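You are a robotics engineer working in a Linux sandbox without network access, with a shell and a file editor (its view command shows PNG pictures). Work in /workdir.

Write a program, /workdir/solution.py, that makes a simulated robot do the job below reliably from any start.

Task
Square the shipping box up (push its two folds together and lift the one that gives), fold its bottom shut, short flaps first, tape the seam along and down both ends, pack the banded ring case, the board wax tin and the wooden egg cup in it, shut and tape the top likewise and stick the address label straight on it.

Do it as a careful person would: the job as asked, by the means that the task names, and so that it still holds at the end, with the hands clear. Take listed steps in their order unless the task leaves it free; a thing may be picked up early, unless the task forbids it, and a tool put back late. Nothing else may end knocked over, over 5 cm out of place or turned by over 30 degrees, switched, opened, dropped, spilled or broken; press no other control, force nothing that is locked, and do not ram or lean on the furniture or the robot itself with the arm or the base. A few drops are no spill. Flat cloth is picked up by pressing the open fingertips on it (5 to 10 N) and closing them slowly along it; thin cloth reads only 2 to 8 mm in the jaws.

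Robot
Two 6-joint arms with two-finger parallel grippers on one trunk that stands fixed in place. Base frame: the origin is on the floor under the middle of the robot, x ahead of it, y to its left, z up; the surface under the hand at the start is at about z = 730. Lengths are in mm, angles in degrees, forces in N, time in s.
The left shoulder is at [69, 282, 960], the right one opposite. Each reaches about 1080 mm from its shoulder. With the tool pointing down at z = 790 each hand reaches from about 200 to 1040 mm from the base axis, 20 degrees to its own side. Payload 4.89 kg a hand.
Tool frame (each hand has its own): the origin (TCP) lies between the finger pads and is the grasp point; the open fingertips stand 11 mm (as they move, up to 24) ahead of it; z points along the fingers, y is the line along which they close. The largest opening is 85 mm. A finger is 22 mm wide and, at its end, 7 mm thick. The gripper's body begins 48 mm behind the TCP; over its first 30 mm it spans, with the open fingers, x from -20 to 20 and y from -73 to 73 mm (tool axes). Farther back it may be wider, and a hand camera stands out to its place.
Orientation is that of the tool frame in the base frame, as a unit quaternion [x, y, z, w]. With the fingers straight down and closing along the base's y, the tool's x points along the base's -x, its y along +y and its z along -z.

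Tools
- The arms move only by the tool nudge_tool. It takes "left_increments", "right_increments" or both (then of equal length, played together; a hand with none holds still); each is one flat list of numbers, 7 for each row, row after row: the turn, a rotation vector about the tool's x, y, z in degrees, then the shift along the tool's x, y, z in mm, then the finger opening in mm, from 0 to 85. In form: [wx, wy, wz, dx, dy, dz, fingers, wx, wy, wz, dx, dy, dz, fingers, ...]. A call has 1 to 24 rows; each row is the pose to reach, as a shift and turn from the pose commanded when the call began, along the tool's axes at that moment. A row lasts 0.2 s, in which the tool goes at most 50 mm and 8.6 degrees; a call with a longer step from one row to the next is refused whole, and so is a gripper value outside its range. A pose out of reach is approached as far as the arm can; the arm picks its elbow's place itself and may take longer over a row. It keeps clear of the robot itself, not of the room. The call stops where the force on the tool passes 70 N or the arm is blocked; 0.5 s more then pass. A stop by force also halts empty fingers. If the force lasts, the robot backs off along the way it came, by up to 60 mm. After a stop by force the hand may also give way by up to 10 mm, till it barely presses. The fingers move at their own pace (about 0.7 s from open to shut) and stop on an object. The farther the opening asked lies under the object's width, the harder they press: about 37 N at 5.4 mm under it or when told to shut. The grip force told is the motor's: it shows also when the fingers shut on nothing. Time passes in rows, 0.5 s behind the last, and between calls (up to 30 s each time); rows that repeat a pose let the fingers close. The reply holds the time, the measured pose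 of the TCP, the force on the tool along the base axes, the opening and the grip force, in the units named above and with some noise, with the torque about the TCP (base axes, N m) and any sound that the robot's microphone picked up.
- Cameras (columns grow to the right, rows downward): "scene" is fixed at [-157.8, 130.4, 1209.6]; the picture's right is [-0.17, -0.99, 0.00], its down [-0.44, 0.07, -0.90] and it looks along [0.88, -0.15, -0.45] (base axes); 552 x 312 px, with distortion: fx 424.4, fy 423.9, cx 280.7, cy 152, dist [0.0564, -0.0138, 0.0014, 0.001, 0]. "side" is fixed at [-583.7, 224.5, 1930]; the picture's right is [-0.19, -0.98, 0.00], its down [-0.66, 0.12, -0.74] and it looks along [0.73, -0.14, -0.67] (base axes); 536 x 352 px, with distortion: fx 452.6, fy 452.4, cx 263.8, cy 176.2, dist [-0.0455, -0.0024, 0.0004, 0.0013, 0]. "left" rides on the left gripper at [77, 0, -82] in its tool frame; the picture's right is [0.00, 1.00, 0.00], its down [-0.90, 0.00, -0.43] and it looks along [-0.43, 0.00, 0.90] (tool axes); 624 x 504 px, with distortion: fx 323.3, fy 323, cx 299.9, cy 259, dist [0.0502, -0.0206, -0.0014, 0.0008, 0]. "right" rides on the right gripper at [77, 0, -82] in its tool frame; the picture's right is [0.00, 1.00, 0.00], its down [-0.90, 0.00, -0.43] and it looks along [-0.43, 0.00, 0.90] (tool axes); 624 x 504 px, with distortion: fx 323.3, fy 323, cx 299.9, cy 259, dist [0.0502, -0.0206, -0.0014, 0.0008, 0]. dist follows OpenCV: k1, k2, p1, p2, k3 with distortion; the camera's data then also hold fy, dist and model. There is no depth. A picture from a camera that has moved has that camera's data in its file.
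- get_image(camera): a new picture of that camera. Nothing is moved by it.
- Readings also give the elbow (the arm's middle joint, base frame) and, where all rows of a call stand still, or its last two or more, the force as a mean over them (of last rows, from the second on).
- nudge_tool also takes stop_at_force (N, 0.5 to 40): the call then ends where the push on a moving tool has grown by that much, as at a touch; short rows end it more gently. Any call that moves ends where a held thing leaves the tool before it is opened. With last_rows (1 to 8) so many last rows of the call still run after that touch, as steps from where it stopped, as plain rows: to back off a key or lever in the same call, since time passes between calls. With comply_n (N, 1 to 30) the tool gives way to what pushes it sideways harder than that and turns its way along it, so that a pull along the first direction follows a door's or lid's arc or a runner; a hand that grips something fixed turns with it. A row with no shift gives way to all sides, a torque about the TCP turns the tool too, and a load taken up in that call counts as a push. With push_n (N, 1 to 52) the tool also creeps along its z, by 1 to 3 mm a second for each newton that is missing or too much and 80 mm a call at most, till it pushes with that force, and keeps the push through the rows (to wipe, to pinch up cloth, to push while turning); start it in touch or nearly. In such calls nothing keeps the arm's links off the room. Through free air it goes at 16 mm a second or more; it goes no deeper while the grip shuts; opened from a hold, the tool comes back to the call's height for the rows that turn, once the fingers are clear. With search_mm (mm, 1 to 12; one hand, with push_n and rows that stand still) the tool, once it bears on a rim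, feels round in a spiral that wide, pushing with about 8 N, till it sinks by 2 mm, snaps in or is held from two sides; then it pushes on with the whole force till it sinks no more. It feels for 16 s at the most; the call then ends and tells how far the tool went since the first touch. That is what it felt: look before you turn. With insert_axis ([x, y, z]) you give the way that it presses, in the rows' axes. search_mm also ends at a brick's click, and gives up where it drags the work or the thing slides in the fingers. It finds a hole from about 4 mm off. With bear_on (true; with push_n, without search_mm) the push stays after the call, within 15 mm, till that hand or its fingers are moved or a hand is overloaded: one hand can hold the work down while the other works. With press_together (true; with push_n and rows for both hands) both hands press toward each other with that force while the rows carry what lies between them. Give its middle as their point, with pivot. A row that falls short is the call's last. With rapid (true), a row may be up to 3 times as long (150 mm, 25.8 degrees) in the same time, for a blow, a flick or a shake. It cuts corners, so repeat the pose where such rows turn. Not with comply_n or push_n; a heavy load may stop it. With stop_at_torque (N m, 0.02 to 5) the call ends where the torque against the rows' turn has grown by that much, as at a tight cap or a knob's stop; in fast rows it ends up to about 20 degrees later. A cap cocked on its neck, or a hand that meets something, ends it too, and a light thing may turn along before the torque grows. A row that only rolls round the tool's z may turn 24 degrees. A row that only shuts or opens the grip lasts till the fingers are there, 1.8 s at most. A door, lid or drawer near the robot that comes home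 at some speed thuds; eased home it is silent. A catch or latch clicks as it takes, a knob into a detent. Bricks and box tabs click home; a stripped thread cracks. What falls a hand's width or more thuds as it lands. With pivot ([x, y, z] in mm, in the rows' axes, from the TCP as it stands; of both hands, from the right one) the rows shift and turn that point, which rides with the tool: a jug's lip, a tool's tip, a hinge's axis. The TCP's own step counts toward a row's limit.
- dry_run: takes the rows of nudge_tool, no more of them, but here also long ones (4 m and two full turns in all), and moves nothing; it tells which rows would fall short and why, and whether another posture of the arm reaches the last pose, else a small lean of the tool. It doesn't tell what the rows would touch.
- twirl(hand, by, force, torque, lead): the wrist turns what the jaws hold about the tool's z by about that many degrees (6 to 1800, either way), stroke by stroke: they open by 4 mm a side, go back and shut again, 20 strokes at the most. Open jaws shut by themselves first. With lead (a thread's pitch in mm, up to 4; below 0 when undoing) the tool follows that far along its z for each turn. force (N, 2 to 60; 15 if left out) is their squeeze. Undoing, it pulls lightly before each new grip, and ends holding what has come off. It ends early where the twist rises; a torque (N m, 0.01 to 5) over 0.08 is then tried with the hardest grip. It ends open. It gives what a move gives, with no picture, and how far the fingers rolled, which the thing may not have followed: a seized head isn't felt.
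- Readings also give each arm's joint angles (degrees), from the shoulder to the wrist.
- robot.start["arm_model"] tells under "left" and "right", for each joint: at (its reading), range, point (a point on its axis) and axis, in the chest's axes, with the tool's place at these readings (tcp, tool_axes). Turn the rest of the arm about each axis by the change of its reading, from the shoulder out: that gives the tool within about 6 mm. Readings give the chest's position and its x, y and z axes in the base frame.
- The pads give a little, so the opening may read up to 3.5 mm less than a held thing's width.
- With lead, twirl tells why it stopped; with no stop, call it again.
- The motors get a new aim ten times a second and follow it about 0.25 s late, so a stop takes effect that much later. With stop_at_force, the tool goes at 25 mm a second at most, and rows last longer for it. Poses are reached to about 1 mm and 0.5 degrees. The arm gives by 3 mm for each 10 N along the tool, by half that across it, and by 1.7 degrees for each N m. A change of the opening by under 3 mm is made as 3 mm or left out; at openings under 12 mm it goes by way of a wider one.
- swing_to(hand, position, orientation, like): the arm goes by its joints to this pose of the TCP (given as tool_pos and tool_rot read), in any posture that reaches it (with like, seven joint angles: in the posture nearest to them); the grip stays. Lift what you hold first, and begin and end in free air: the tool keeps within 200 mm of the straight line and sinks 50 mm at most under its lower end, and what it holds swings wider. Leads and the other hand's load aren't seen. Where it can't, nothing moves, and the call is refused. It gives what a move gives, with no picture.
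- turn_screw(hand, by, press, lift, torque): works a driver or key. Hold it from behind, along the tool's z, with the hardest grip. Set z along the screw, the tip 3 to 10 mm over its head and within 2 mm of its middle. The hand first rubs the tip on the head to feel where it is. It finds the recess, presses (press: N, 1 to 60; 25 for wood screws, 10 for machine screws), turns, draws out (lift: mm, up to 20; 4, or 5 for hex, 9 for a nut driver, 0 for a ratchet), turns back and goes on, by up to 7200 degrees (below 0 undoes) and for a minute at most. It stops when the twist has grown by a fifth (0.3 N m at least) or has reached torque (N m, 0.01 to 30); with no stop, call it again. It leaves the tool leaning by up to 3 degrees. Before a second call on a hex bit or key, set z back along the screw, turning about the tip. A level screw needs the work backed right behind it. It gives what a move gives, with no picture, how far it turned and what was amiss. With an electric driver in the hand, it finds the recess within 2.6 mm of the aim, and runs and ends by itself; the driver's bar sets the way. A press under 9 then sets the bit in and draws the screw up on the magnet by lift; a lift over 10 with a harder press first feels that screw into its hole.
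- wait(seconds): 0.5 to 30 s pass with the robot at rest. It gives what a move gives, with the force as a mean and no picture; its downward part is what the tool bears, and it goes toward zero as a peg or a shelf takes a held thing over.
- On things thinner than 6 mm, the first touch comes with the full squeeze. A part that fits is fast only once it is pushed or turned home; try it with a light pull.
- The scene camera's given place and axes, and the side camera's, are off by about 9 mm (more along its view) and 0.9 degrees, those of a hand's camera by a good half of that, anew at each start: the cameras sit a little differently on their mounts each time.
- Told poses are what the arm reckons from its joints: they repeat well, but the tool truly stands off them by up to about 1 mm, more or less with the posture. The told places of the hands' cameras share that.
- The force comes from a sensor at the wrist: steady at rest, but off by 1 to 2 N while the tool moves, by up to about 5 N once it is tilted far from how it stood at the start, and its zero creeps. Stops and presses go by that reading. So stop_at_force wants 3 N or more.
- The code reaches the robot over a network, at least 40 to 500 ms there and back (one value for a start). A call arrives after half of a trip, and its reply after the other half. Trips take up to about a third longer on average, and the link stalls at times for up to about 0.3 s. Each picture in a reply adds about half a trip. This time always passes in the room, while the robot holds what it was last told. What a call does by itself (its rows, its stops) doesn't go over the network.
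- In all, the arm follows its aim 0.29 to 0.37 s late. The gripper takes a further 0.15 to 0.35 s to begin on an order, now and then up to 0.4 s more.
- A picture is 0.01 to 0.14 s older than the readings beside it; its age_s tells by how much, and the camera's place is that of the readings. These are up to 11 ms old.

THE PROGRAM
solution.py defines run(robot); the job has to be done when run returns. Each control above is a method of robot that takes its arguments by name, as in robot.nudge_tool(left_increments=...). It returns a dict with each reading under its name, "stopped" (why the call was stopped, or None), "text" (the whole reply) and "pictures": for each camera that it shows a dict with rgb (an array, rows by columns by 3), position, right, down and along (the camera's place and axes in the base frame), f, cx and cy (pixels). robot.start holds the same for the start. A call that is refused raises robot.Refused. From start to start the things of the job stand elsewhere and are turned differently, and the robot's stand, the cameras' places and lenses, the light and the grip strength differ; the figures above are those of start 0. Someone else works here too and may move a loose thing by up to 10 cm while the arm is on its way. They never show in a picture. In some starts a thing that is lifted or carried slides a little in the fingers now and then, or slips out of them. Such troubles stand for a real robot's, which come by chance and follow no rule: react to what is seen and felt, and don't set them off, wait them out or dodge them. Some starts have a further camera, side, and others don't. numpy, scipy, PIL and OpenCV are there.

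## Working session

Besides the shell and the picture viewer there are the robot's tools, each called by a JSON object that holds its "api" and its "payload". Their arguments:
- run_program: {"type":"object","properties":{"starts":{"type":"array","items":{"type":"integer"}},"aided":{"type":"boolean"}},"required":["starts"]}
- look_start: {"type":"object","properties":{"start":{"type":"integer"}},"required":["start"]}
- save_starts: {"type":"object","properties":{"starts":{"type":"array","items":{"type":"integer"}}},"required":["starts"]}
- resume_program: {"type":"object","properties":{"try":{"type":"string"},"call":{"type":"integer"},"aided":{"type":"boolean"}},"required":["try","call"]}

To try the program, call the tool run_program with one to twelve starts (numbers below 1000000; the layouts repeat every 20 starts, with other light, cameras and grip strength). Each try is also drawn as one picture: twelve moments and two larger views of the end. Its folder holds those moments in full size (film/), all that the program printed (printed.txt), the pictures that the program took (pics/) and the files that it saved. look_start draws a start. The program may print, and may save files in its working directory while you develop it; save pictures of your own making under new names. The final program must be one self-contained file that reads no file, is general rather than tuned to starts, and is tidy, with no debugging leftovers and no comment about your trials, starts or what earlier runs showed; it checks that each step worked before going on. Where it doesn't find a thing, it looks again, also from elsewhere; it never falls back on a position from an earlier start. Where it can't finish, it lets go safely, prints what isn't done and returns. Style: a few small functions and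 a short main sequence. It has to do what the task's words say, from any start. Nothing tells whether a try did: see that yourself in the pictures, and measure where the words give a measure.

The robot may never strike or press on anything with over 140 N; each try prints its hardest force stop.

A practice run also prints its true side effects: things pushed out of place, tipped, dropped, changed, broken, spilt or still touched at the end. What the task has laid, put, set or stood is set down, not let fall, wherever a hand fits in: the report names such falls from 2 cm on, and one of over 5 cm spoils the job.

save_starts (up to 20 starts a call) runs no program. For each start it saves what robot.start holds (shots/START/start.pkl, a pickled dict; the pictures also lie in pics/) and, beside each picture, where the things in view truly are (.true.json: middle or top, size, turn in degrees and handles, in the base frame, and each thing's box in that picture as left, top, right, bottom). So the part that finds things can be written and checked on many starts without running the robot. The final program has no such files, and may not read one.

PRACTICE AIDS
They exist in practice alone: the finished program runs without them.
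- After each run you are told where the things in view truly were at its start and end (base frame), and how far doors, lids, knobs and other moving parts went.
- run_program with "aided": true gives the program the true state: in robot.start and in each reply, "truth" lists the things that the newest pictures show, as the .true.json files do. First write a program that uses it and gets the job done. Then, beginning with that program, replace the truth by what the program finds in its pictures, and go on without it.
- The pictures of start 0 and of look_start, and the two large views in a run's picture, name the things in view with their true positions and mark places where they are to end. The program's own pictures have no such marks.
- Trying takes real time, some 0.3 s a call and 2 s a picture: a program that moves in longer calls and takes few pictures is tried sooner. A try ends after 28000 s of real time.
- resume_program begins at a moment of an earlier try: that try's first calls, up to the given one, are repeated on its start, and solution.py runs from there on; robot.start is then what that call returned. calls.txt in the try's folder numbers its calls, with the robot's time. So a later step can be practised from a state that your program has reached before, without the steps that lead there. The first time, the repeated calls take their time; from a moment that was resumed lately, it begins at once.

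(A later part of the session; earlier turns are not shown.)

```bash
cd /workdir; cat dev/p3.py | head -480
```

```text
# ---------------------------------------------------------------- finding room

# Blocks that a thing fills in its frame: from x, to x, from y, to y, top.
BLOCKS = {
    "bench": [(-400, 400, 390, 600, 60), (-400, 400, 415, 600, 130), (-400, 400, 450, 600, 200), (-400, 400, 485, 600, 265)],
    "flat box": [(-160, 160, -112, 112, 11)],
    "open box": [(-99, 99, -69, 69, 112)],
    "ring case": [(-38, 38, -25, 25, 37)],
    "wax tin": [(-26, 26, -26, 26, 28)],
    "egg cup": [(-22, 22, -22, 22, 40)],
    "label": [(-57, 62, -60, 60, 76), (-80, 80, -31, 31, 76)],
    "tape gun": [(-154, -20, -30, -9, 43), (-12, 82, -40, 57, 57), (82, 154, -63, -10, 57)],
}


def gap(points, frame, blocks):
    """The least distance from points to blocks."""
    p = apply(inv(frame), points)
    return min(np.linalg.norm(np.maximum(0, np.maximum((x0, y0, -200) - p, p - (x1, y1, top))), axis=-1).min()
               for x0, x1, y0, y1, top in blocks)


def clearance(bot, points, apart_from):
    """The least distance from points to the things on the bench."""
    return min(gap(points, T, BLOCKS[name]) for name, T in bot.places.items() if name in BLOCKS and name != apart_from)


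def hull(T, opening):
    """Points on the gripper and its camera."""
    side = np.linspace((opening / 2 + 8, fingertips(opening)), (opening / 2 + 12, -12), 3).tolist()
    side += np.linspace((opening / 2 + 35, -28), (62 + 0.12 * opening, -80), 3).tolist()
    points = [(x, s * y, z) for x, s, (y, z) in product((-12, 0, 12), (-1, 1), side)]
    return apply(T, points + [(x, y, -86) for x, y in product((-58, 65, 98), (-20, 20))])


def ease(bot, hand, T, opening, apart_from=None):
    """How freely a hand can take a pose: the least of its clearance and thrice its joints' margin."""
    wrist = [link[:3, 3] for link in links(hand, joints(hand, T))[:3]] + [apply(T, (0, 0, -150))]
    shoulder = (69, -282 if hand == "left" else 282, 960)
    return min(3 * margin(hand, T), clearance(bot, hull(T, opening), apart_from), clearance(bot, wrist, apart_from) - 55,
               np.linalg.norm(np.subtract(wrist, shoulder), axis=1).min() - 155)


def work_place(bot):
    """Where the flat box is squared up: at the bench's edge, with room to turn it and to fold it toward the feeder."""
    flap = [(-157 - z, y, z) for z in (50, 75) for y in (45, 80, 112)]
    spots = [bot.places["bench"] @ place(x, 8, 0, yaw) @ shift(105, 98) for yaw in (0, -5, -10) for x in range(-99, -50, 5)]
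    return max(spots, key=lambda T: min(25, gap(apply(T, flap), bot.places["label"], BLOCKS["label"]),
                                        gap(T[:3, 3], bot.places["tape gun"], BLOCKS["tape gun"]) - 185))


def station(bot):
    """Where the box is shut and packed: near the bench's edge, and turned so that the arms pass each other."""
    bench = bot.places["bench"]
    return bench @ place(-75 - 1.4 * max(0.0, bench[0, 3] - 660), 98, 0, 12)


def work_room(bot, point):
    """How far a point is from the space that the box and the hands need before packing."""
    work = work_place(bot)
    flat = bot.places.get("flat box", work)
    sweep = [shift(*s * (work - flat)[:3, 3]) @ flat for s in np.linspace(0, 1, 5)]
    return min(np.linalg.norm(point - work[:3, 3]) - 205,
               np.linalg.norm(point - station(bot)[:3, 3]) - 150,
               gap(point, bot.places["tape gun"], [(-110, -20, -88, 49, 0)]),
               *(gap(point, T, BLOCKS["flat box"]) for T in sweep))


def survey(bot):
    """Calibrates the hand cameras and finds the bench and everything on it."""
    views = {"left": [((560, 130, 1130), 180, -8), ((580, 60, 1130), 100, -25), ((500, 140, 1130), 260, -25), ((440, 90, 1130), 170, 8)],
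             "right": [((700, -230, 1130), 180, -5), ((710, -300, 1130), 100, -25), ((620, -90, 1130), 260, -25), ((560, -150, 1130), 200, 10)]}
    bot.rest(*HANDS)
    shots = []
    for hand in HANDS:
        for view in views[hand]:
            bot.fly(**{hand: overhead(*view)})
            shots.append(bot.shot(hand))
        calibrate(shots[-len(views[hand]):])
        bot.rest(hand)
    bench, score = match("bench", shots, place(600, -200, TABLE, -45), 250)
    if score < 0.25:
        raise Trouble("the bench was not found")
    bot.places["bench"] = bench
    areas = {"flat box": (place(0, 200, 0), (250, 180)), "label": (place(-250, 300, 0, 90), 150),
             "tape gun": (place(280, 250, 0, 100), 140), **{name: (place(0, 210, 0), (380, 190)) for name in GOODS}}
    for name, (middle, reach) in areas.items():
        bot.places[name], score = match(name, shots, bench @ middle, reach)
        if score < FOUND:
            hand = "left" if bot.places[name][1, 3] > 0 else "right"
            bot.locate(name, hand)
            bot.rest(hand)


# ---------------------------------------------------------------- the goods

# Width in the jaws, height, radius, the hand that packs it, its lean, and the grip's pose in the box.
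# The jaws go in along the box and tilted, as the gripper is as wide as the opening.
GOODS = {
    "ring case": (50, 37, 45, "right", -19, place(44, -7, 13.6, -50) @ turn("x", 13)),
    "wax tin": (56, 28, 28, "left", -20, place(-45, 27, 22.3, 117) @ turn("x", 13)),
    "egg cup": (46, 40, 23, "left", -13, place(-24, -34, 5, -105)),
}


def best_grip(bot, name, packing):
    """The roomiest way to take a thing: its merit, the hand, the jaws' bearing and lean, and the width."""
    width, height, _, hand, lean, _ = GOODS[name]
    ways = [(side, width) for side in range(0, 360, 180 if name == "ring case" else 15)]
    if name == "ring case" and not packing:
        ways += [(90, 76), (270, 76)]
    grips = []
    for hand, lean, (side, width) in product([hand] if packing else HANDS, [lean] if packing else (-20, 0, 15), ways):
        T = bot.places[name] @ tool((0, 0, height - 12), lean, side, width)
        merit = min(15, *(ease(bot, hand, shift(z=z) @ T, min(85, width + 20), name) for z in (0, 110)))
        grips.append((merit + min(margin(hand, T), 60) / 30 - abs(joints(hand, T)[5]) / 100 - width / 20, hand, side, lean, width))
    return max(grips)


def pick(bot, name, packing):
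    """Takes a thing up; returns the hand, the tool's pose relative to the thing's foot, and the width."""
    for _ in range(6):
        _, hand, side, lean, width = best_grip(bot, name, packing)
        grip = tool((0, 0, GOODS[name][1] - 12), lean, 0, width)
        expected = bot.places[name]
        bot.rest(other(hand))
        bot.fly(opening=width + 20, **{hand: raised(hand, shift(z=150) @ expected @ turn("z", side) @ grip, 0)})
        found = bot.locate(name, hand)
        T = found @ turn("z", side) @ grip
        if max(apart(found, expected)) > 8 or apart(bot.aim[hand], T)[0] > 200:
            continue
        bot.move(**{hand: shift(z=50) @ T}, step=25)
        if not bot.move(**{hand: T}, step=6, touch=8) and bot.grasp(hand, width, 4):
            bot.move(**{hand: shift(z=60) @ T}, step=12)
            if bot.holds(hand):
                return hand, grip, width
        bot.jaws(hand, width + 20)
    raise Trouble(f"the {name} could not be taken")


def put(bot, hand, goal, height, depth):
    """Sets a thing down at a tool pose, feeling its way for the last `depth` mm; tells whether it got there.

    If something is in the way, it goes back to where it was taken.
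    """
    for T in (goal, shift(z=-60) @ bot.aim[hand]):
        bot.fly(height, step=30, **{hand: shift(z=depth) @ T})
        if not bot.holds(hand):
            return False
        bot.move(**{hand: shift(z=-1) @ T}, step=5, touch=5)
        if (bot.pose(hand) - T)[2, 3] < 25:
            bot.jaws(hand, bot.load[hand] + 6)
            bot.move(**{hand: shift(z=depth) @ T}, step=10)
            return T is goal
    raise Trouble("there is no room to set a thing down")


def park(bot, name):
    """Moves a thing to a free spot, where it is out of the way and easy to take."""
    bench, (_, _, radius, packer, *_) = bot.places["bench"], GOODS[name]
    spots = [apply(bench, (x, y, 0)) for x in range(-385 + radius, 386 - radius, 15) for y in range(15 + radius, 380, 15)]
    spots.sort(key=lambda p: apply(inv(bench), p) @ (0.02, 0.03, 0)
               - min(clearance(bot, p, name) - radius, work_room(bot, p) - radius + 25, 45))
    for _ in range(4):
        hand, grip, width = pick(bot, name, packing=False)
        spot = next(p for p in spots if min(margin(h, tool(p + (0, 0, 130), 10, 180)) for h in (hand, packer)) > 0)
        T = max((place(*spot, yaw) @ grip for yaw in range(0, 360, 15)),
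                key=lambda T: min(ease(bot, hand, T, width + 10, name), 20) - apart(T, bot.aim[hand])[1] / 30)
        if put(bot, hand, T, 880, 35):
            bot.places[name] = T @ inv(grip) @ turn("z", 90 if width == 76 else 0)
        bot.move(**{hand: raised(hand, bot.aim[hand], 900)})
        if np.linalg.norm(bot.locate(name, hand)[:3, 3] - spot) < 20:
            return
    raise Trouble(f"the {name} could not be moved out of the way")


def make_room(bot):
    """Moves goods that lie where the box will be worked on, the easiest to take first; tells whether there were any."""
    names = [name for name in GOODS if work_room(bot, bot.places[name][:3, 3]) < GOODS[name][2] + 5]
    crowded = bool(names)
    while names:
        names.sort(key=lambda name: best_grip(bot, name, False)[0])
        park(bot, names.pop())
    return crowded


def inside(bot, name, hand):
    """Whether a thing lies at its place in the box."""
    box = bot.places["open box"]
    goal = box @ shift(z=-47) @ GOODS[name][5]
    bot.look_down(hand, goal)
    return match(name, [bot.shot(hand)], place(*goal[:2, 3], TABLE + 7, yaw_of(goal)), 35)[1] > 0.3


def pack(bot):
    for name, (*_, hand, _, goal) in GOODS.items():
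        for _ in range(4):
            if best_grip(bot, name, True)[0] < 3:
                park(bot, name)
            bot.rest(other(hand))
            box = bot.find("open box", hand)
            grip = pick(bot, name, packing=True)[1]
            if put(bot, hand, box @ shift(z=-47) @ goal @ grip, 950, 165) and inside(bot, name, hand):
                del bot.places[name]
                break
            bot.locate(name, hand)
        else:
            raise Trouble(f"the {name} did not get into the box")


# ---------------------------------------------------------------- setting the box up

def drag_flat(bot, flat, goal):
    """Slides the flat box under the right hand's fingertips."""
    T = tool(flat[:3, 3] + (0, 0, 11), 0, 180, 85)
    bot.fly(opening=85, right=shift(z=25) @ T)
    bot.move(right=shift(z=-5) @ T, step=5)
    T = shift(*1.06 * (goal - flat)[:3, 3]) @ T
    bot.move(right=[shift(z=-5) @ T, shift(z=30) @ T], step=10)


def turn_flat(bot, flat, angle):
    """Turns the flat box between the fingertips, by as much of the angle as the arms can go."""
    first, last = (-140, -30) if angle > 0 else (-30, -140)
    quarter = min(range(0, 360, 90), key=lambda a: np.sign(angle) * (yaw_of(flat) + a - first) % 360)
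    frame, half = flat @ turn("z", quarter), 111 if quarter % 180 else 159
    angle = np.sign(angle) * min(abs(angle), abs(last - yaw_of(frame)))
    beside = lambda off, z: tool((half + off, 0, z), 0, 0, 85, edge=-11)
    bot.fly(opening=85, **ends(frame, beside(10, 40)))
    bot.move(step=6, **ends(frame, beside(10, 3), beside(1.5, 3)))
    frames = [frame @ turn("z", a) for a in np.linspace(0, angle, 12)]
    bot.move(step=12, swing=5, **{h: [ends(F, beside(1.5, 3))[h][0] for F in frames] for h in HANDS})
    bot.move(step=12, **ends(frames[-1], beside(10, 3), beside(10, 40)))


def align_flat(bot):
    """Brings the flat box to the work place, its bottom flaps toward the bench's edge."""
    goal = work_place(bot)
    for _ in range(12):
        bot.rest("left")
        flat = bot.find("flat box", "right")
        angle = wrap(yaw_of(goal) - yaw_of(flat))
        if make_room(bot):
            continue
        if apart(flat, goal)[0] > 12:
            drag_flat(bot, flat, goal)
            bot.places["flat box"] = place(*goal[:3, 3], yaw_of(flat))
        elif abs(angle) > 5:
            turn_flat(bot, flat, angle)
        else:
            return flat
    raise Trouble("the flat box could not be lined up")


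def raise_fold(bot, flat, push):
    """Pushes the folds together, `push` mm further than they yield, and swings the right one up."""
    left = lambda x, z=2, lean=0: flat @ tool((x, 0, z), lean, 180, 40)
    right = lambda x, z: flat @ tool((x, 0, z), 0, 0, 40)
    bot.fly(opening=40, left=left(-180, 40), right=right(180, 40))
    bot.move(step=6, left=[left(-180), left(-174)], right=[right(180, 2.5), right(174, 2.5)])
    arc = [(0, 1), (4, 1), (7, 0.9), (12, 0.65), (20, 0.45), (30, 0.3), (40, 0.15)]
    bot.move(step=2.5, left=[left(-174 + share * push / 2) for _, share in arc],
             right=[right(37 + 130 * cos(a) - share * push / 2, max(2.5, 130 * sin(a) - 3 - 0.2 * a)) for a, share in arc])
    if np.linalg.norm(bot.feel("right")) > 28:
        bot.move(step=3, left=left(-174), right=[right(150, 65), right(175, 2.5)])
        return False
    bot.move(left=left(-173, 6, 22), swing=4)
    bot.move(step=8, right=[right(37 + 130 * cos(a), 130 * sin(a) - 15) for a in range(45, 96, 10)] + [right(75, 120), right(200, 90)])
    bot.move(step=20, left=left(-200, 100, 22))
    return True


def overfold(bot, flat):
    """Holds the lowest flap down and folds the walls on as far as they go, so that they spring back to square."""
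    pin_from = lambda side, y, z: flat @ tool((-105, y, z), 60, side, roll=180)
    room = lambda side: min(25, *(ease(bot, "left", pin_from(side, y, z), 0, "flat box") for y, z in ((-155, 80), (-140, 40))))
    pin = partial(pin_from, max((-90, -85, -95, -80, -100, -75, -105, -70, -110), key=room))
    wall = lambda a: flat @ tool((41 + 120 * cos(a) + 3 * sin(a), 0, 120 * sin(a) + 3 - 3 * cos(a)) if a >= 100
                                 else (45 + 130 * cos(a), 0, 130 * sin(a) - 10), 0, 0, 70)
    beside = {"left": flat @ tool((-230, -100, 130), 22, 180), "right": flat @ tool((180, -60, 270), 0, 0, 70)}
    bot.fly(880, opening=70, right=beside["right"])
    bot.fly(880, opening=0, left=[beside["left"], pin(-155, 80), pin(-140, 40), pin(-98, 20)])
    if not bot.move(left=pin(-98, -3), step=2, touch=5):
        raise Trouble("the lowest flap was not felt")
    bot.move(left=shift(z=-3) @ bot.aim["left"])
    bot.move(step=20, right=flat @ tool((180, 0, 75), 0, 0, 70))
    bot.move(step=12, right=[wall(a) for a in range(35, 126, 5)])
    folded = bot.move(step=2, touch=5, right=[wall(a) for a in range(130, 146, 5)])
    bot.move(step=12, right=[wall(a) for a in range(125, 69, -5)] + [flat @ tool((160, 0, 150), 0, 0, 70)])
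    bot.move(right=beside["right"])
    bot.move(step=12, left=[pin(-98, 15), pin(-140, 40)])
    bot.move(left=[pin(-155, 80), beside["left"]])
    bot.rest("left")
    return folded


def find_opened(bot, flat):
    """Finds the opened box by its upper wall; returns its frame as a flat box, or None, and how far its walls lean."""
    bot.look_down("right", flat @ shift(-45, 0, 70))
    shots = [bot.shot("right")]
    (top, score), lean = max(((match("lying box", shots, flat @ shift(130 * sin(a) - 65, 0, 130 * cos(a) - 64), 110), a)
                              for a in (7, 30, 45)), key=lambda found: found[0][1])
    return top @ shift(65 - 130 * sin(lean), 0, 64 - 130 * cos(lean)) if score > FOUND else None, lean


def square_up(bot):
    for push in (30, 33, 36, 38, 40):
        flat = align_flat(bot)
        for _ in range(3 if raise_fold(bot, flat, push) else 0):
            folded = overfold(bot, flat)
            flat, lean = find_opened(bot, flat)
            if flat is None:
                break
            if folded and lean < 20:
                del bot.places["flat box"]
                bot.places["lying box"] = flat @ shift(-57, 0, 66)
                return
    raise Trouble("the box could not be squared up")


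def clamp(box, lean, *gaps, z=0.0):
    """Waypoints with the fingertips these gaps off the two end walls."""
    return ends(shift(z=z) @ box @ turn("x", lean), *(tool((98.5 + g, 0, 0), 26, 0, 50, edge=-11) for g in gaps))


def take_box(bot, box, lean):
    """Brings the hands down at the box's ends and together; tells whether it is felt between them."""
    bot.fly(opening=50, **clamp(box, lean, 30, z=90))
    if not bot.move(step=5, touch=12, **clamp(box, lean, 30)):
        loose = bot.feel("left") - bot.feel("right")
        for squeeze in (2, 4, 6):
            bot.move(step=6, **clamp(box, lean, -squeeze))
            if abs((bot.feel("left") - bot.feel("right") - loose) @ box[:3, 0]) > 10:
                return True
        bot.move(step=6, **clamp(box, lean, 30))
    return False


def carry(bot, name, lean, way):
    """Takes the box through the poses of a way and lets go at the last; if it is not felt, finds it anew instead."""
    box = bot.places[name]
    if not take_box(bot, box, lean):
        bot.rest(*HANDS)
        bot.find(name, "right")
        return False
    hold = {h: inv(box) @ bot.aim[h] for h in HANDS}
    try:
        bot.move(step=15, swing=6, **{h: [T @ hold[h] for T in finely(box, *way[:-1], shift(z=12) @ way[-1])] for h in HANDS})
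    except Trouble:
        bot.lower(*HANDS)
        raise
    bot.move(step=4, **{h: way[-1] @ hold[h] for h in HANDS})
    bot.move(step=6, **{h: way[-1] @ inv(box) @ p[0] for h, p in clamp(box, lean, 30).items()})
    bot.places[name] = way[-1]
    return True


def tip_over(bot, name, new_name, height):
    """Tips the box a quarter turn about its long axis, the near side going up; its middle ends at that height."""
    def merit(*poses):
        return min(30, *(ease(bot, h, T, 50) for pose in poses for h, p in clamp(pose, 55, 0, 30).items() for T in p))

    way = lambda spot: [spot @ shift(z=z) @ turn("x", -a) for z, a in ((140, 0), (140, 45), (140, 90), (height, 90))]
    spots = [place(*apply(bot.places["bench"], (x, y, 0)), yaw)
             for x, y, yaw in product(range(-105, 71, 35), (100, 78), (-52, -60, -68, -76))]
    goal = max(spots, key=lambda spot: merit(*way(spot)) - abs(yaw_of(spot) + 64) / 10 - apart(spot, bot.places[name])[0] / 100)
    for _ in range(5):
        box = bot.places[name]
        start = max([box] + [spot @ shift(z=box[2, 3] - TABLE) for spot in spots],
                    key=lambda T: merit(T, shift(z=90) @ T, *finely(T, way(goal)[0])) + 10 * (T is box) - apart(T, goal)[0] / 100)
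        if start is not box:
            carry(bot, name, 0, [shift(z=12) @ box, start])
        elif carry(bot, name, 55, [shift(z=25) @ box, *way(goal)]):
            bot.places[new_name] = bot.places.pop(name) @ turn("x", 90)
            return
    raise Trouble("the box could not be tipped over")


def line_up(bot):
    """Sets the open box down at the station."""
    for _ in range(4):
        box = bot.places["open box"]
        if carry(bot, "open box", 0, [shift(z=12) @ box, station(bot) @ shift(z=box[2, 3] - TABLE + 2)]):
            bot.places["open box"][2, 3] = box[2, 3]
            bot.rest("left")
            bot.find("open box", "right")
            return
    raise Trouble("the box could not be lined up")


def stand_bottom_up(bot):
    bot.skew = -2.6
    tip_over(bot, "lying box", "open box", 111.5)
    line_up(bot)


def turn_upright(bot):
    bot.skew = -bot.skew
    tip_over(bot, "shut box", "half shut box", 68.5)
    tip_over(bot, "half shut box", "open box", 49)
    bot.places["open box"][2, 3] = TABLE + 47
    line_up(bot)


# ---------------------------------------------------------------- flaps

def flap_point(hinge, angle, radius, off):
    """A point off the outer face of a flap folded in by an angle, as its distance from the middle and its height."""
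    return hinge[0] - radius * sin(angle) + off * cos(angle), hinge[1] + radius * cos(angle) + off * sin(angle)


def fold_short_flaps(bot, box):
    """Creases both short flaps well past level, then centres the box again."""
    def finger(angle, off=0):
        lean = min(35, 20 + angle / 6)
        x, z = flap_point((97, 42), angle, 42, off + 1.5 + 11 * abs(cos(angle + lean)))
        return tool((x, 0, z), lean)

    bot.fly(opening=0, **ends(box, finger(0, 25)))
    bot.move(step=8, **ends(box, *map(finger, (*range(0, 129, 8), *range(110, 29, -20))), finger(0, 25)))
    bot.move(opening=50, **clamp(box, 0, 25))
    bot.move(step=6, **clamp(box, 0, -2, -2, 25))


def far_flap(box, angle, off=0):
    """The left hand's pose on the far long flap; once that is level, the hand lies on the near one as well."""
    y, z = flap_point((67, 45.5), angle, 40, off + 1.5)
    return box @ tool((45, 25 - y, z), 15, 0, 50, edge=11)


def hold_shut(bot, box, first):
    """Folds the far long flap on from a first angle, and holds both long flaps down."""
    bot.fly(box[2, 3] + 200, opening=50, left=shift(z=70) @ far_flap(box, first, 15))
    bot.move(left=far_flap(box, first, 15), step=15)
    free = bot.feel("left")
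    bot.move(left=[far_flap(box, a) for a in range(first, 91, 5)] + [shift(z=-11) @ far_flap(box, 90)], step=6)
    if not 10 < (bot.feel("left") - free)[2] < 40:
        raise Trouble("the long flaps were not felt to lie flat")


def fold_long_flaps(bot, box):
    """Folds the long flaps over the short ones and leaves the left hand holding both down."""
    def near(angle, z):
        y, height = flap_point((67, 45.5), angle, np.interp(angle, (20, 55, 90), (65, 64, 48)),
                               1.5 + 11 * max(0, -cos(angle + min(35, 12 + 0.46 * angle))))
        return box @ tool((-45, y, height + z), min(35, 12 + 0.46 * angle), 90)

    over_short = lambda z: box @ tool((0, -32, z), 5, -90, 85)
    bot.opening["left"] = 85
    bot.fly(box[2, 3] + 165, left=over_short(170), right=near(0, 40))
    bot.move(opening=0, right=near(0, 10))
    if not bot.move(right=near(0, -10), step=2, touch=4):
        raise Trouble("the edge of the long flap was not felt")
    bot.move(right=shift(z=-3) @ bot.aim["right"])
    bot.move(left=over_short(80), step=20)
    bot.move(left=over_short(18), step=8)
    bot.move(right=[near(a, np.interp(a, (0, 30, 65, 90), (-4, -2.5, -2.5, -5))) for a in range(0, 91, 5)], step=6)
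    bot.move(left=over_short(150), step=15)
    hold_shut(bot, box, 0)
    bot.move(right=[shift(z=15) @ bot.aim["right"], box @ shift(-60, 100, 100) @ inv(box) @ bot.aim["right"]], step=15)


# ---------------------------------------------------------------- tape

def handle_grip(back=0, lean=50, roll=180):
    """The tool's pose on the gun's handle, `back` mm from its top."""
    return tool((-50 - back, -19.5, 30), lean, 180, roll=roll) @ shift(z=fingertips(0))


GUN_GRIP = handle_grip()
GUN_CORNERS = [p for x0, x1, y0, y1, top in BLOCKS["tape gun"] for p in product((x0, x1), (y0, y1), (0, top))]
# The tool's pose relative to the roller's middle, with the gun upright and travelling along x.
ROLLER_GRIP = np.array([[0, -1, 0, 0], [0, 0, 1, 0], [-1, 0, 0, 0], [0, 0, 0, 1.0]]) @ shift(-141.5, 50.5, -27) @ GUN_GRIP


def hub_shift(bot, gun):
    """How far the gun's hub lies off its place at that pose of the gun, as a shift in the gun's frame, or None."""
    expected = gun @ shift(35, 8.5)
    seen = bot.see("hub", "right", expected, 50)
    return None if seen is None else inv(expected) @ seen
```

```bash
cd /workdir; cat dev/p3.py | tail -n +481
```

```text
def gun_is_at(bot, gun):
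    moved = hub_shift(bot, gun)
    return moved is not None and np.linalg.norm(moved[:3, 3]) < 6


def grip_gun(bot, gun, grip):
    """Closes the right hand on the handle, if the gun still lies there; tells whether it holds it."""
    bot.fly(880, opening=50, right=[raised("right", shift(z=z) @ gun @ grip, 0) for z in (130, 45)])
    if grip is GUN_GRIP and not gun_is_at(bot, gun):
        return False
    return not bot.move(right=gun @ grip, step=6, touch=10) and bot.grasp("right", 25, 25)


def leave_gun(bot):
    bot.jaws("right", 50)
    bot.move(right=raised("right", shift(z=80) @ bot.aim["right"], 0), step=20)


def drag_gun(bot, gun):
    """Slides the gun toward the robot under fingertips pressed on its hub."""
    finger = lambda x, z: shift(*apply(gun, (35, 8.5, 56))) @ tool((x, 0, z), 45, 180)
    bot.fly(880, opening=0, right=finger(22, 25))
    if bot.move(right=finger(22, -10), step=3, touch=6):
        T = shift(z=-2) @ bot.aim["right"]
        bot.move(right=[T, shift(-90) @ T, shift(-90, 0, 40) @ T], step=8)


def move_gun(bot, gun, goal):
    """Moves the lying gun toward a pose, as far as one grip lets the arm go; by the handle's end it is only slid."""
    def feasible(back, lean, roll):
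        grip, lift = handle_grip(back, lean, roll), shift(z=0 if back else 48)
        way = [gun] + [lift @ blend(gun, goal, s) for s in np.linspace(0, 1, 18)]
        way = list(takewhile(lambda G: ease(bot, "right", G @ grip, 50, "tape gun") > 0, way))
        return len(way) - back / 100 - abs(lean - 25) / 1000, grip, way

    _, grip, way = max((feasible(*g) for g in product((0, 20, 40, 60), range(-25, 51, 25), (0, 180))), key=lambda f: f[0])
    if len(way) < 3:
        drag_gun(bot, gun)
    elif grip_gun(bot, gun, grip) and not bot.move(right=[G @ grip for G in way], step=15):
        bot.places["tape gun"] = place(*way[-1][:2, 3], TABLE, yaw_of(way[-1]))
        bot.move(right=bot.places["tape gun"] @ grip, step=4, touch=8)
    leave_gun(bot)


def take_gun(bot):
    """Takes the gun by the top of its handle, first drawing it nearer if that is out of reach."""
    for _ in range(8):
        gun = bot.find("tape gun", "right")
        if margin("right", gun @ GUN_GRIP) < 0:
            move_gun(bot, gun, shift(-14) @ gun)
        elif grip_gun(bot, gun, GUN_GRIP):
            return
        else:
            leave_gun(bot)
    raise Trouble("the tape gun could not be taken")


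def tip_gun(bot, held):
    """If the gun that fell from a pose stands on its edge, tips it over so that the hub is up again."""
    for bearing in np.degrees(np.arctan2(held[1, 2], held[0, 2])) + np.array([20, 60, -20]):
        spot = place(*held[:2, 3], TABLE + 54, bearing)
        bot.look("right", spot[:3, 3], spot[:3, :3] @ (220, 0, 250))
        shots = [bot.shot("right")]
        hub, score = max((match("hub", shots, spot @ turn("z", a) @ shift(x) @ turn("y", 90), (6, 170))
                          for a, x in product(range(-45, 46, 15), range(-130, 51, 6))), key=lambda found: found[1])
        if score > FOUND:
            finger = lambda x, z: hub @ turn("y", -90) @ tool((x, 0, z), 15)
            bot.fly(opening=0, right=[finger(90, 130), finger(85, 28)])
            bot.move(right=[finger(66, 28), finger(40, 48), finger(15, 53), finger(-20, 50)], step=4)
            bot.places["tape gun"] = place(*hub[:2, 3], TABLE)
            return


def release_gun(bot):
    """Lets the gun go and sees that it lies at its place; if it has slipped, brings it there."""
    home, held = bot.places["tape gun"], bot.pose("right") @ inv(GUN_GRIP)
    leave_gun(bot)
    bot.places["tape gun"] = place(*held[:2, 3], TABLE)
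    bot.look_down("right", bot.places["tape gun"])
    if bot.see("tape gun", "right", bot.places["tape gun"], 220) is None:
        tip_gun(bot, held)
    for _ in range(5):
        gun = bot.find("tape gun", "right")
        if max(apart(gun, home)) < 15:
            return
        move_gun(bot, gun, home)
    raise Trouble("the tape gun could not be put back")


class Roller:
    """Guides the gun's roller round the box; a place is (x, z, lean of the gun, lean of the face's normal)."""

    def __init__(self, bot, box):
        self.bot, self.box, self.grip, self.out, self.zero = bot, box, ROLLER_GRIP, 0.0, np.zeros(3)

    def pose(self, x, z, lean, normal, force=0.0):
        """The tool pose that presses with a force, allowing for the give of the arm and the grip."""
        push = force * np.array([sin(normal - 7), cos(normal - 7)])
        along, across = np.array([sin(lean - 9), cos(lean - 9)]), np.array([cos(lean - 9), -sin(lean - 9)])
        dx, dz = self.out * np.array([sin(normal), cos(normal)]) - 0.4 * (push @ along) * along - 1.6 * (push @ across) * across
        return self.box @ shift(x, 0, z) @ turn("z", self.bot.skew * abs(sin(normal))) @ shift(dx, -3, dz) @ turn("y", lean) @ self.grip

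    def roll(self, force, *places, step=4.0):
        self.bot.move(right=[self.pose(*p, force) for p in places], step=step, swing=4)

    def land(self, force, x, z, lean, normal, doubt=0.0):
        """Comes down on a face until the force is felt; returns the tool's pose in the box's frame.

        It does not give way to an excess of up to `doubt`, by which the sensor may err in a tilted hand.
        """
        give = 0.4 + 1.2 * sin(normal - lean + 9) ** 2
        for wanted in [3.0] + [force] * 6:
            self.roll(wanted, (x, z, lean, normal), step=3)
            excess = (self.bot.feel("right") - self.zero) @ self.box[:3, :3] @ (sin(normal), 0, cos(normal)) - wanted
            excess -= np.clip(excess, 0, doubt)
            self.out += give * np.clip(excess, -6, 6)
            if wanted == force and abs(excess) < 1.2:
                return inv(self.box) @ self.bot.pose("right")
        raise Trouble("the roller did not find the box")


def gun_way(bot, box):
    """Poses of the gun from its place to upright before the box's first end, all just clear of the goods."""
    gun, spot = bot.places["tape gun"], box @ place(-320, 20, 0, -90)
    way = finely(gun, spot, spot @ turn("x", -90) @ turn("z", 35), Roller(bot, box).pose(-170, 0, -25, -90) @ inv(GUN_GRIP))
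    return [shift(z=TABLE + 48 - apply(G, GUN_CORNERS)[:, 2].min()) @ G for G in [gun] + way]


def return_gun(bot, box, *first):
    """Lays the gun back where it was taken, by way of some first tool poses and however it has slid in the jaws."""
    if bot.holds("right"):
        slid = hub_shift(bot, bot.pose("right") @ inv(GUN_GRIP))
        grip = GUN_GRIP if slid is None else inv(slid) @ GUN_GRIP
        way = [T @ inv(GUN_GRIP) for T in first] + gun_way(bot, box)[::-1]
        if not bot.move(right=[G @ grip for G in way], step=25):
            bot.move(right=bot.places["tape gun"] @ grip, step=4, touch=8)
    release_gun(bot)


def fetch_gun(bot, roller):
    """Brings the gun before the box's first end; if it has slipped on the way, takes it anew."""
    for _ in range(5):
        take_gun(bot)
        bot.move(right=[G @ GUN_GRIP for G in gun_way(bot, roller.box)] + [roller.pose(-145, -12, -25, -90)], step=20)
        if bot.holds("right") and gun_is_at(bot, bot.pose("right") @ inv(GUN_GRIP)):
            roller.zero = bot.feel("right")
            return
        return_gun(bot, roller.box)
    raise Trouble("the tape gun keeps slipping")


def lay_tape(bot, box):
    """Rolls one strip up the first end, along the seam and down the other end, and cuts it off."""
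    roller = Roller(bot, box)
    aside = lambda z: box @ tool((0, -56, z), 40, -90, 85, edge=11)
    fetch_gun(bot, roller)
    at_wall = roller.land(7, -110.5, -12, -25, -90)
    roller.roll(7, (-110.5, 42, -25, -90), *[(-97.5 + 13 * sin(a), 45 + 14 * cos(a), 5 + a / 3, a) for a in range(-90, -9, 10)])
    roller.out = 0.0
    on_top = roller.land(10, -94, 59, 8, 0)
    roller.roll(10, (-70, 59, 8, 0))
    bot.move(left=shift(z=10) @ bot.aim["left"], step=4)
    bot.move(left=[shift(z=20) @ bot.aim["left"], aside(75)], opening=85, step=20)
    bot.move(left=aside(37), step=5)
    roller.roll(10, (20, 59, 8, 0), (94, 59, 30, 0), step=7)
    # The two touches tell how long the gun is in the hand and where the box stands along its length.
    roller.grip, roller.out = shift(z=(on_top @ inv(roller.grip))[2, 3] - 59) @ roller.grip, 0.0
    roller.box = box @ shift((at_wall @ inv(roller.grip))[0, 3] + 110.5)
    roller.roll(4, *[(97.5 + 13 * sin(a), 45.5 + 13.5 * cos(a), 30 + 0.37 * a, a) for a in range(10, 91, 10)])
    roller.land(7, 110.5, 41, 63, 90, doubt=5)
    roller.roll(7, (110.5, -12, 63, 90))
    roller.roll(0, (135, -12, 63, 90), (225, -12, 55, 90), step=7)
    bot.move(left=[aside(60), aside(90)], step=10)
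    bot.move(left=box @ tool((170, -130, 110), 35, -60, 85), step=20)
    bot.rest("left")
    return_gun(bot, box, *(Roller(bot, box).pose(x, 110, lean, 0) for x, lean in ((225, 40), (-170, -20))))


def taped(bot, box):
    """Whether tape shows all along the seam and well down both ends: it is more orange than the card beside it."""
    def contrast(shot, frame, xs):
        ys = np.arange(-60.0, 61, 2)
        colours = shot.colours(frame, xs, ys)[0]
        orange = colours[..., 0] - colours[..., 2]
        return orange[abs(ys) < 10].mean(0) - orange[abs(ys) > 42].mean(0) + 0.15 * (colours[..., 0].mean(0) > shot.glare)

    seam, legs = [], []
    for hand, end in (("right", -1), ("left", 1)):
        bot.look(hand, apply(box, (98 * end, 0, 15)), box[:3, :3] @ (170 * end, 60, 175))
        shot = bot.shot(hand)
        seam.append(contrast(shot, box @ shift(z=47), np.arange(-85.0, 86, 10)))
        legs.append(contrast(shot, box @ shift(98.5 * end) @ turn("y", -90), np.arange(8.0, 41, 8)))
    bot.rest("left")
    return min(np.max(seam, 0).min(), np.min(legs)) > 0.15


def seal(bot):
    """Shuts the upper end of the box and tapes it."""
    bot.rest("left")
    box = bot.find("open box", "right") @ turn("z", 180)
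    del bot.places["open box"]
    fold_short_flaps(bot, box)
    fold_long_flaps(bot, box)
    for _ in range(3):
        bot.look("right", box[:3, 3], box[:3, :3] @ (-170, 60, 300))
        box = bot.see("shut box", "right", box, 40, LIKELY)
        if box is None:
            raise Trouble("the flaps do not look shut")
        lay_tape(bot, box)
        if taped(bot, box):
            bot.places["shut box"] = box @ turn("z", 180)
            bot.find("shut box", "right")
            return
        hold_shut(bot, box, 45)
    raise Trouble("the tape did not hold")


# ---------------------------------------------------------------- label

def peel_label(bot):
    """Pinches the label's free end, reaching lower if that hangs down, and peels it off the feeder."""
    tab = lambda x, z: bot.places["label"] @ tool((x, 0, 75 + z), 50, 180, 0, 90)
    for x, z in ((-64, 5), (-63, -6), (-62, -1), (-62, -11)):
        bot.look_down("left", bot.places["label"] @ shift(-70))
        bot.locate("label", "left")
        bot.fly(opening=56, left=[tab(-140, 110), tab(x - 36, z + 26)])
        bot.move(left=tab(x, z), step=5, touch=8)
        bot.jaws("left", 0)
        bot.move(left=tab(-52, 35), step=3)
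        bot.move(left=[tab(-26, 96), tab(-40, 190)], step=8)
        if bot.see("label", "left", bot.places["label"], 20) is None:
            return
    raise Trouble("the label did not come off the feeder")


def stick_label(bot):
    """Lays the label along the far top flap, beside the seam, and presses it on."""
    top = bot.find("shut box", "right") @ shift(0, 32, 47)
    bot.rest("right")
    peel_label(bot)
    held = lambda x, z: top @ tool((x, 0, z), 50, 180, 0, 90)
    press = lambda x, z: top @ tool((x, 0, z), 15, 0, 36, edge=-11)
    bot.move(left=held(15, 170), step=20, swing=5)
    bot.move(left=[held(16, 135), held(16, 126)] + [held(80 - 144 * cos(a), 144 * sin(a)) for a in (52, 42, 32, 22, 12, 3)], step=5)
    bot.fly(opening=36, right=press(68, 30))
    bot.move(right=[press(x, z) for x in (68, 40, 12) for z in (10, -4, -4, -4, 10)][:-1], step=5)
    bot.move(left=held(-64, 7), opening=20)
    bot.move(left=held(-91, 16), step=3)
    bot.move(left=[held(-150, 100), held(-200, 200)], opening=85)
    bot.move(right=[press(12, 12)] + [press(x, z) for x in (-15, -42, -70) for z in (12, -4, -4, -4, 12)], step=6)
    bot.rest("left")
    for offset in ((0, 0, 300), (-150, -100, 260)):
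        bot.look("right", top[:3, 3], offset)
        label = bot.see("label", "right", top @ shift(z=-76), 30)
        if label is not None and abs(wrap(yaw_of(label) - yaw_of(top))) < 6:
            return
    raise Trouble("the label was not seen to lie straight")


# ---------------------------------------------------------------- the job

def let_go(bot):
    """Sets down what the hands hold and takes them clear."""
    bot.aim = {h: bot.pose(h) for h in HANDS}
    with suppress(Trouble, bot.robot.Refused):
        if bot.load:
            bot.lower(*bot.load)
        for h in list(bot.load):
            bot.jaws(h, bot.width(h) + 8)
    with suppress(Trouble, bot.robot.Refused):
        bot.move(step=8, **{h: raised(h, bot.aim[h] @ shift(z=-50), 0) for h in HANDS})
    for h in HANDS:
        with suppress(Trouble, bot.robot.Refused):
            bot.rest(h)


STEPS = [
    ("find the things", survey),
    ("square the box up", square_up),
    ("stand it bottom up", stand_bottom_up),
    ("shut and tape its bottom", seal),
    ("turn it upright", turn_upright),
    ("pack the goods", pack),
    ("shut and tape its top", seal),
    ("stick the label on", stick_label),
]


def run(robot):
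    bot = Bot(robot)
    for done, (_, step) in enumerate(STEPS):
        try:
            step(bot)
        except (Trouble, robot.Refused) as trouble:
            let_go(bot)
            print(f"Stopped: {trouble}. Not done: {', '.join(name for name, _ in STEPS[done:])}.")
            return
    bot.rest(*HANDS)
    print("The box is packed, taped and labelled.")
```

```bash
cd /workdir; cat dev/p1.py
```

```text
"""Sets up a shipping box, packs it, tapes it shut and labels it.

Poses are 4 x 4 matrices in the base frame, in mm. A thing's frame lies on the bench under its middle,
except for the set-up box, whose frame is at the middle of its walls, with x along the seam.
"""
from contextlib import suppress
from functools import partial
from itertools import combinations, product, takewhile

import cv2
import numpy as np
from scipy.optimize import least_squares
from scipy.spatial.transform import Rotation

HANDS = ("left", "right")
TABLE = 730.0


class Trouble(Exception):
    """A step did not work."""


def other(hand):
    return HANDS[hand == "left"]


# ---------------------------------------------------------------- geometry

def unit(v):
    return np.asarray(v, float) / np.linalg.norm(v)


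def shift(x=0.0, y=0.0, z=0.0):
    T = np.eye(4)
    T[:3, 3] = x, y, z
    return T


def turn(axis, degrees):
    T = np.eye(4)
    T[:3, :3] = Rotation.from_euler(axis, degrees, degrees=True).as_matrix()
    return T


def place(x, y, z, yaw=0.0):
    return shift(x, y, z) @ turn("z", yaw)


def inv(T):
    return np.linalg.inv(T)


def apply(T, points):
    return np.asarray(points, float) @ T[:3, :3].T + T[:3, 3]


def yaw_of(T):
    return np.degrees(np.arctan2(T[1, 0], T[0, 0]))


def wrap(angle, period=360.0):
    return (angle + period / 2) % period - period / 2


def sin(degrees):
    return np.sin(np.radians(degrees))


def cos(degrees):
    return np.cos(np.radians(degrees))


def apart(A, B):
    """Distance and angle between two poses."""
    return np.linalg.norm(A[:3, 3] - B[:3, 3]), np.degrees(Rotation.from_matrix(A[:3, :3].T @ B[:3, :3]).magnitude())


def blend(A, B, s):
    """The pose at a share s of the straight way from A to B."""
    T = shift(*((1 - s) * A[:3, 3] + s * B[:3, 3]))
    T[:3, :3] = A[:3, :3] @ Rotation.from_rotvec(s * Rotation.from_matrix(A[:3, :3].T @ B[:3, :3]).as_rotvec()).as_matrix()
    return T


def finely(*way):
    """The poses of a way after its first, with more put in where it turns."""
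    return [blend(A, B, s) for A, B in zip(way, way[1:]) for s in np.linspace(0, 1, 2 + int(apart(A, B)[1] / 11))[1:]]


def fingertips(opening):
    """How far the fingertips stand ahead of the TCP."""
    return np.sqrt(57.5 ** 2 - (opening / 2 - 5.5) ** 2) - 33


def tool(point, lean=0.0, side=0.0, opening=0.0, roll=0.0, edge=0.0):
    """Tool pose with the fingertips at a point and the wrist leaning toward the bearing `side`.

    With no roll the camera is on the side leant to; `edge` picks a point along the tool's x.
    """
    return (shift(*point) @ turn("z", side) @ turn("y", lean) @ turn("x", 180) @ turn("z", roll)
            @ shift(-edge, 0, -fingertips(opening)))


# ---------------------------------------------------------------- arms

MIRROR = np.diag([1.0, -1.0, 1.0, 1.0])
LIMITS = np.array([[-170, 170], [-95, 112], [2, 164], [-66, 273], [-170, 170], [-175, 175]])


def joints(hand, T):
    """Joint angles for a tool pose, in the arm's usual posture."""
    T = shift(-60, 420, -960) @ (MIRROR @ T @ MIRROR if hand == "left" else T)
    wrist = T[:3, 3] - 242 * T[:3, 2]
    q1 = np.degrees(np.arctan2(wrist[1], wrist[0]) - np.arcsin(134 / np.hypot(*wrist[:2])))
    T = turn("z", -q1) @ T
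    x, z = T[:3, 0], T[:3, 2]
    a = unit(np.cross([0, 1, 0], z))
    c = T[:3, 3] - 242 * z + 100 * a
    q3 = np.arccos(np.clip((c[0] ** 2 + c[2] ** 2 - 425 ** 2 - 392 ** 2) / (2 * 425 * 392), -1, 1))
    q2 = np.arctan2(c[0], c[2]) - np.arctan2(392 * np.sin(q3), 425 + 392 * np.cos(q3))
    q4 = (np.degrees(q2 + q3 + np.arctan2(-a[2], -a[0])) + 66) % 360 - 66
    return np.array([q1, *np.degrees([q2, q3]), q4, *np.degrees([np.arccos(z[1]), np.arctan2(x @ np.cross(z, a), x @ a)])])


def links(hand, q):
    """Poses of the three wrist joints and of the tool for joint angles."""
    first = shift(60, -420, 960) @ turn("z", q[0]) @ turn("y", q[1]) @ shift(z=425) @ turn("y", q[2]) @ shift(z=392)
    second = first @ shift(0, 134) @ turn("y", -q[3])
    third = second @ shift(100) @ turn("x", 90 - q[4]) @ turn("z", -q[5]) @ turn("y", 180)
    return [MIRROR @ T @ MIRROR if hand == "left" else T for T in (first, second, third, third @ shift(z=242))]


def between(hand, A, B, s):
    """A pose on the way from A to B; wide turns follow the joints, which keeps the arm within its range."""
    T = blend(A, B, s)
    if apart(A, B)[1] > 40 and s < 1:
        J = links(hand, (1 - s) * joints(hand, A) + s * joints(hand, B))[-1]
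        return shift(z=max(0.0, T[2, 3] - J[2, 3])) @ J
    return T


def margin(hand, T):
    """How far, in degrees, the arm stays from its limits and from being stretched out."""
    q = joints(hand, T)
    return min(np.min(q - LIMITS[:, 0]), np.min(LIMITS[:, 1] - q), q[2] - 12, q[4] - 12, 168 - q[4])


def raised(hand, T, height):
    """A pose lifted to at least a height, and drawn toward the shoulder as far as the reach demands."""
    T = shift(z=max(0.0, height - T[2, 3])) @ T
    while joints(hand, T)[2] < 22:
        T = shift(*10 * unit(np.array([60, 420 if hand == "left" else -420]) - T[:2, 3])) @ T
    return T


def ends(frame, *poses):
    """The same waypoints at both ends of a frame's x, each end for the hand on its side."""
    left = 0 if frame[1, 0] > 0 else 180
    return {h: [frame @ turn("z", a) @ T for T in poses] for h, a in zip(HANDS, (left, left + 180))}


REST = {"left": tool((430, 430, 1050), 0, 180, 85), "right": tool((430, -430, 1050), 0, 180, 85)}


class Arms:
    """Moves the hands through waypoints, given by the hand's name as one pose or a list."""

    def __init__(self, robot):
        self.robot, self.reply = robot, robot.start
        self.aim = {h: self.pose(h) for h in HANDS}
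        self.opening = {h: min(85.0, self.width(h)) for h in HANDS}
        self.load = {}  # per hand, the width of what it has grasped

    def pose(self, hand):
        T = shift(*self.reply[hand + "_tool_pos"])
        T[:3, :3] = Rotation.from_quat(self.reply[hand + "_tool_rot"]).as_matrix()
        return T

    def width(self, hand):
        return self.reply[hand + "_gripper_width"]

    def holds(self, hand):
        """Whether what a hand has grasped still keeps its jaws apart."""
        return hand in self.load and max(self.opening[hand] + 0.8, self.load[hand] - 4) < self.width(hand) < self.load[hand] + 2

    def jaws(self, hand, opening):
        self.move(**{hand: self.aim[hand]}, opening=opening)

    def grasp(self, hand, width, squeeze):
        """Shuts the jaws to `squeeze` mm under a thing's width; tells whether they hold it."""
        self.jaws(hand, width - squeeze)
        self.load[hand] = width
        return self.holds(hand)

    def feel(self, hand):
        """The force on a hand at rest."""
        self.reply = self.robot.wait(seconds=0.5)
        return np.array(self.reply.get(hand + "_mean force", self.reply[hand + "_wrist_force"]))

    def rows(self, paths, step, swing):
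        """Cuts the ways through the waypoints into rows, the hands keeping pace with each other."""
        rows = [{h: self.aim[h] for h in paths}]
        for k in range(max(map(len, paths.values()))):
            start, goal, count = rows[-1], {h: p[min(k, len(p) - 1)] for h, p in paths.items()}, 1
            while True:
                leg = [start] + [{h: between(h, start[h], goal[h], (i + 1) / count) for h in paths} for i in range(count)]
                excess = max(np.max(np.divide(apart(p[h], q[h]), (step, swing))) for p, q in zip(leg, leg[1:]) for h in paths)
                if excess <= 1.001:
                    break
                if count > 300:
                    raise Trouble("a pose is out of reach")
                count = max(count + 1, int(count * excess))
            rows += leg[1:]
        return rows[1:]

    def play(self, rows, **options):
        """One call to the robot; returns why it stopped, or None."""
        for h in rows[0]:
            steps = [inv(self.aim[h]) @ row[h] for row in rows]
            options[h + "_increments"] = [float(v) for D in steps for v in (
                *Rotation.from_matrix(D[:3, :3]).as_rotvec(degrees=True), *D[:3, 3], self.opening[h])]
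        self.reply = self.robot.nudge_tool(**options)
        stopped = self.reply["stopped"]
        self.aim.update({h: self.pose(h) for h in HANDS} if stopped else rows[-1])
        return stopped

    def move(self, step=40.0, swing=8.0, opening=None, touch=None, **paths):
        """Plays the waypoints, `step` mm and `swing` degrees a row; tells whether a touch or a slip ended them."""
        paths = {h: p if isinstance(p, list) else [p] for h, p in paths.items()}
        if opening is not None:
            self.opening.update({h: min(85.0, opening) for h in paths})
            self.load = {h: width for h, width in self.load.items() if h not in paths}
        idle = {h: self.aim[h] for h in HANDS if h not in paths}
        rows = self.rows(paths, step, swing)
        while rows:
            batch, rows = rows[:24], rows[24:]
            stopped = self.play(batch, **({"stop_at_force": touch} if touch else {}))
            if stopped:
                for h, T in idle.items():  # a stop also eases the push of a hand that holds something down
                    give = 0.3 * T[:3, 2] @ self.reply[h + "_wrist_force"]
                    if apart(T, self.aim[h])[0] > 1.5:
                        self.play(self.rows({h: [T @ shift(z=give)]}, 10, 4))
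                        self.aim[h] = T
                if "left the tool" not in stopped:
                    if touch:
                        return True
                    raise Trouble(stopped)
                for h in self.load.keys() & paths:
                    self.feel(h)
                    if not self.holds(h):
                        return True
                nearest = np.argmin([sum(sum(apart(row[h], self.aim[h])) for h in paths) for row in batch])
                rows = self.rows({h: [batch[nearest][h]] for h in paths}, step, swing) + batch[nearest + 1:] + rows
            elif any(apart(self.aim[h], self.pose(h))[0] > 10 + np.linalg.norm(self.reply[h + "_wrist_force"]) for h in paths):
                self.aim.update({h: self.pose(h) for h in paths})
                raise Trouble("a hand fell short of its pose")
        return False

    def fly(self, height=990.0, opening=None, step=45.0, **paths):
        """Takes free hands up, across and down to their first waypoints, and on through the others."""
        for h, p in paths.items():
            p = p if isinstance(p, list) else [p]
            self.aim[h] = self.pose(h)
            paths[h] = [raised(h, self.aim[h], height), raised(h, p[0], height), *p]
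        self.move(step=step, **{h: p[0] for h, p in paths.items()})
        self.move(step=step, opening=opening, **{h: p[1:] for h, p in paths.items()})

    def lower(self, *hands):
        """Lowers hands together until they or their load touch something."""
        depth = min(self.aim[h][2, 3] for h in hands) - TABLE - 20
        self.move(step=5, touch=5, **{h: shift(z=-depth) @ self.aim[h] for h in hands})

    def rest(self, *hands):
        """Takes hands out of the way."""
        away = {h: REST[h] for h in hands if apart(self.pose(h), REST[h])[0] > 20}
        if away:
            self.fly(opening=85, **away)
```

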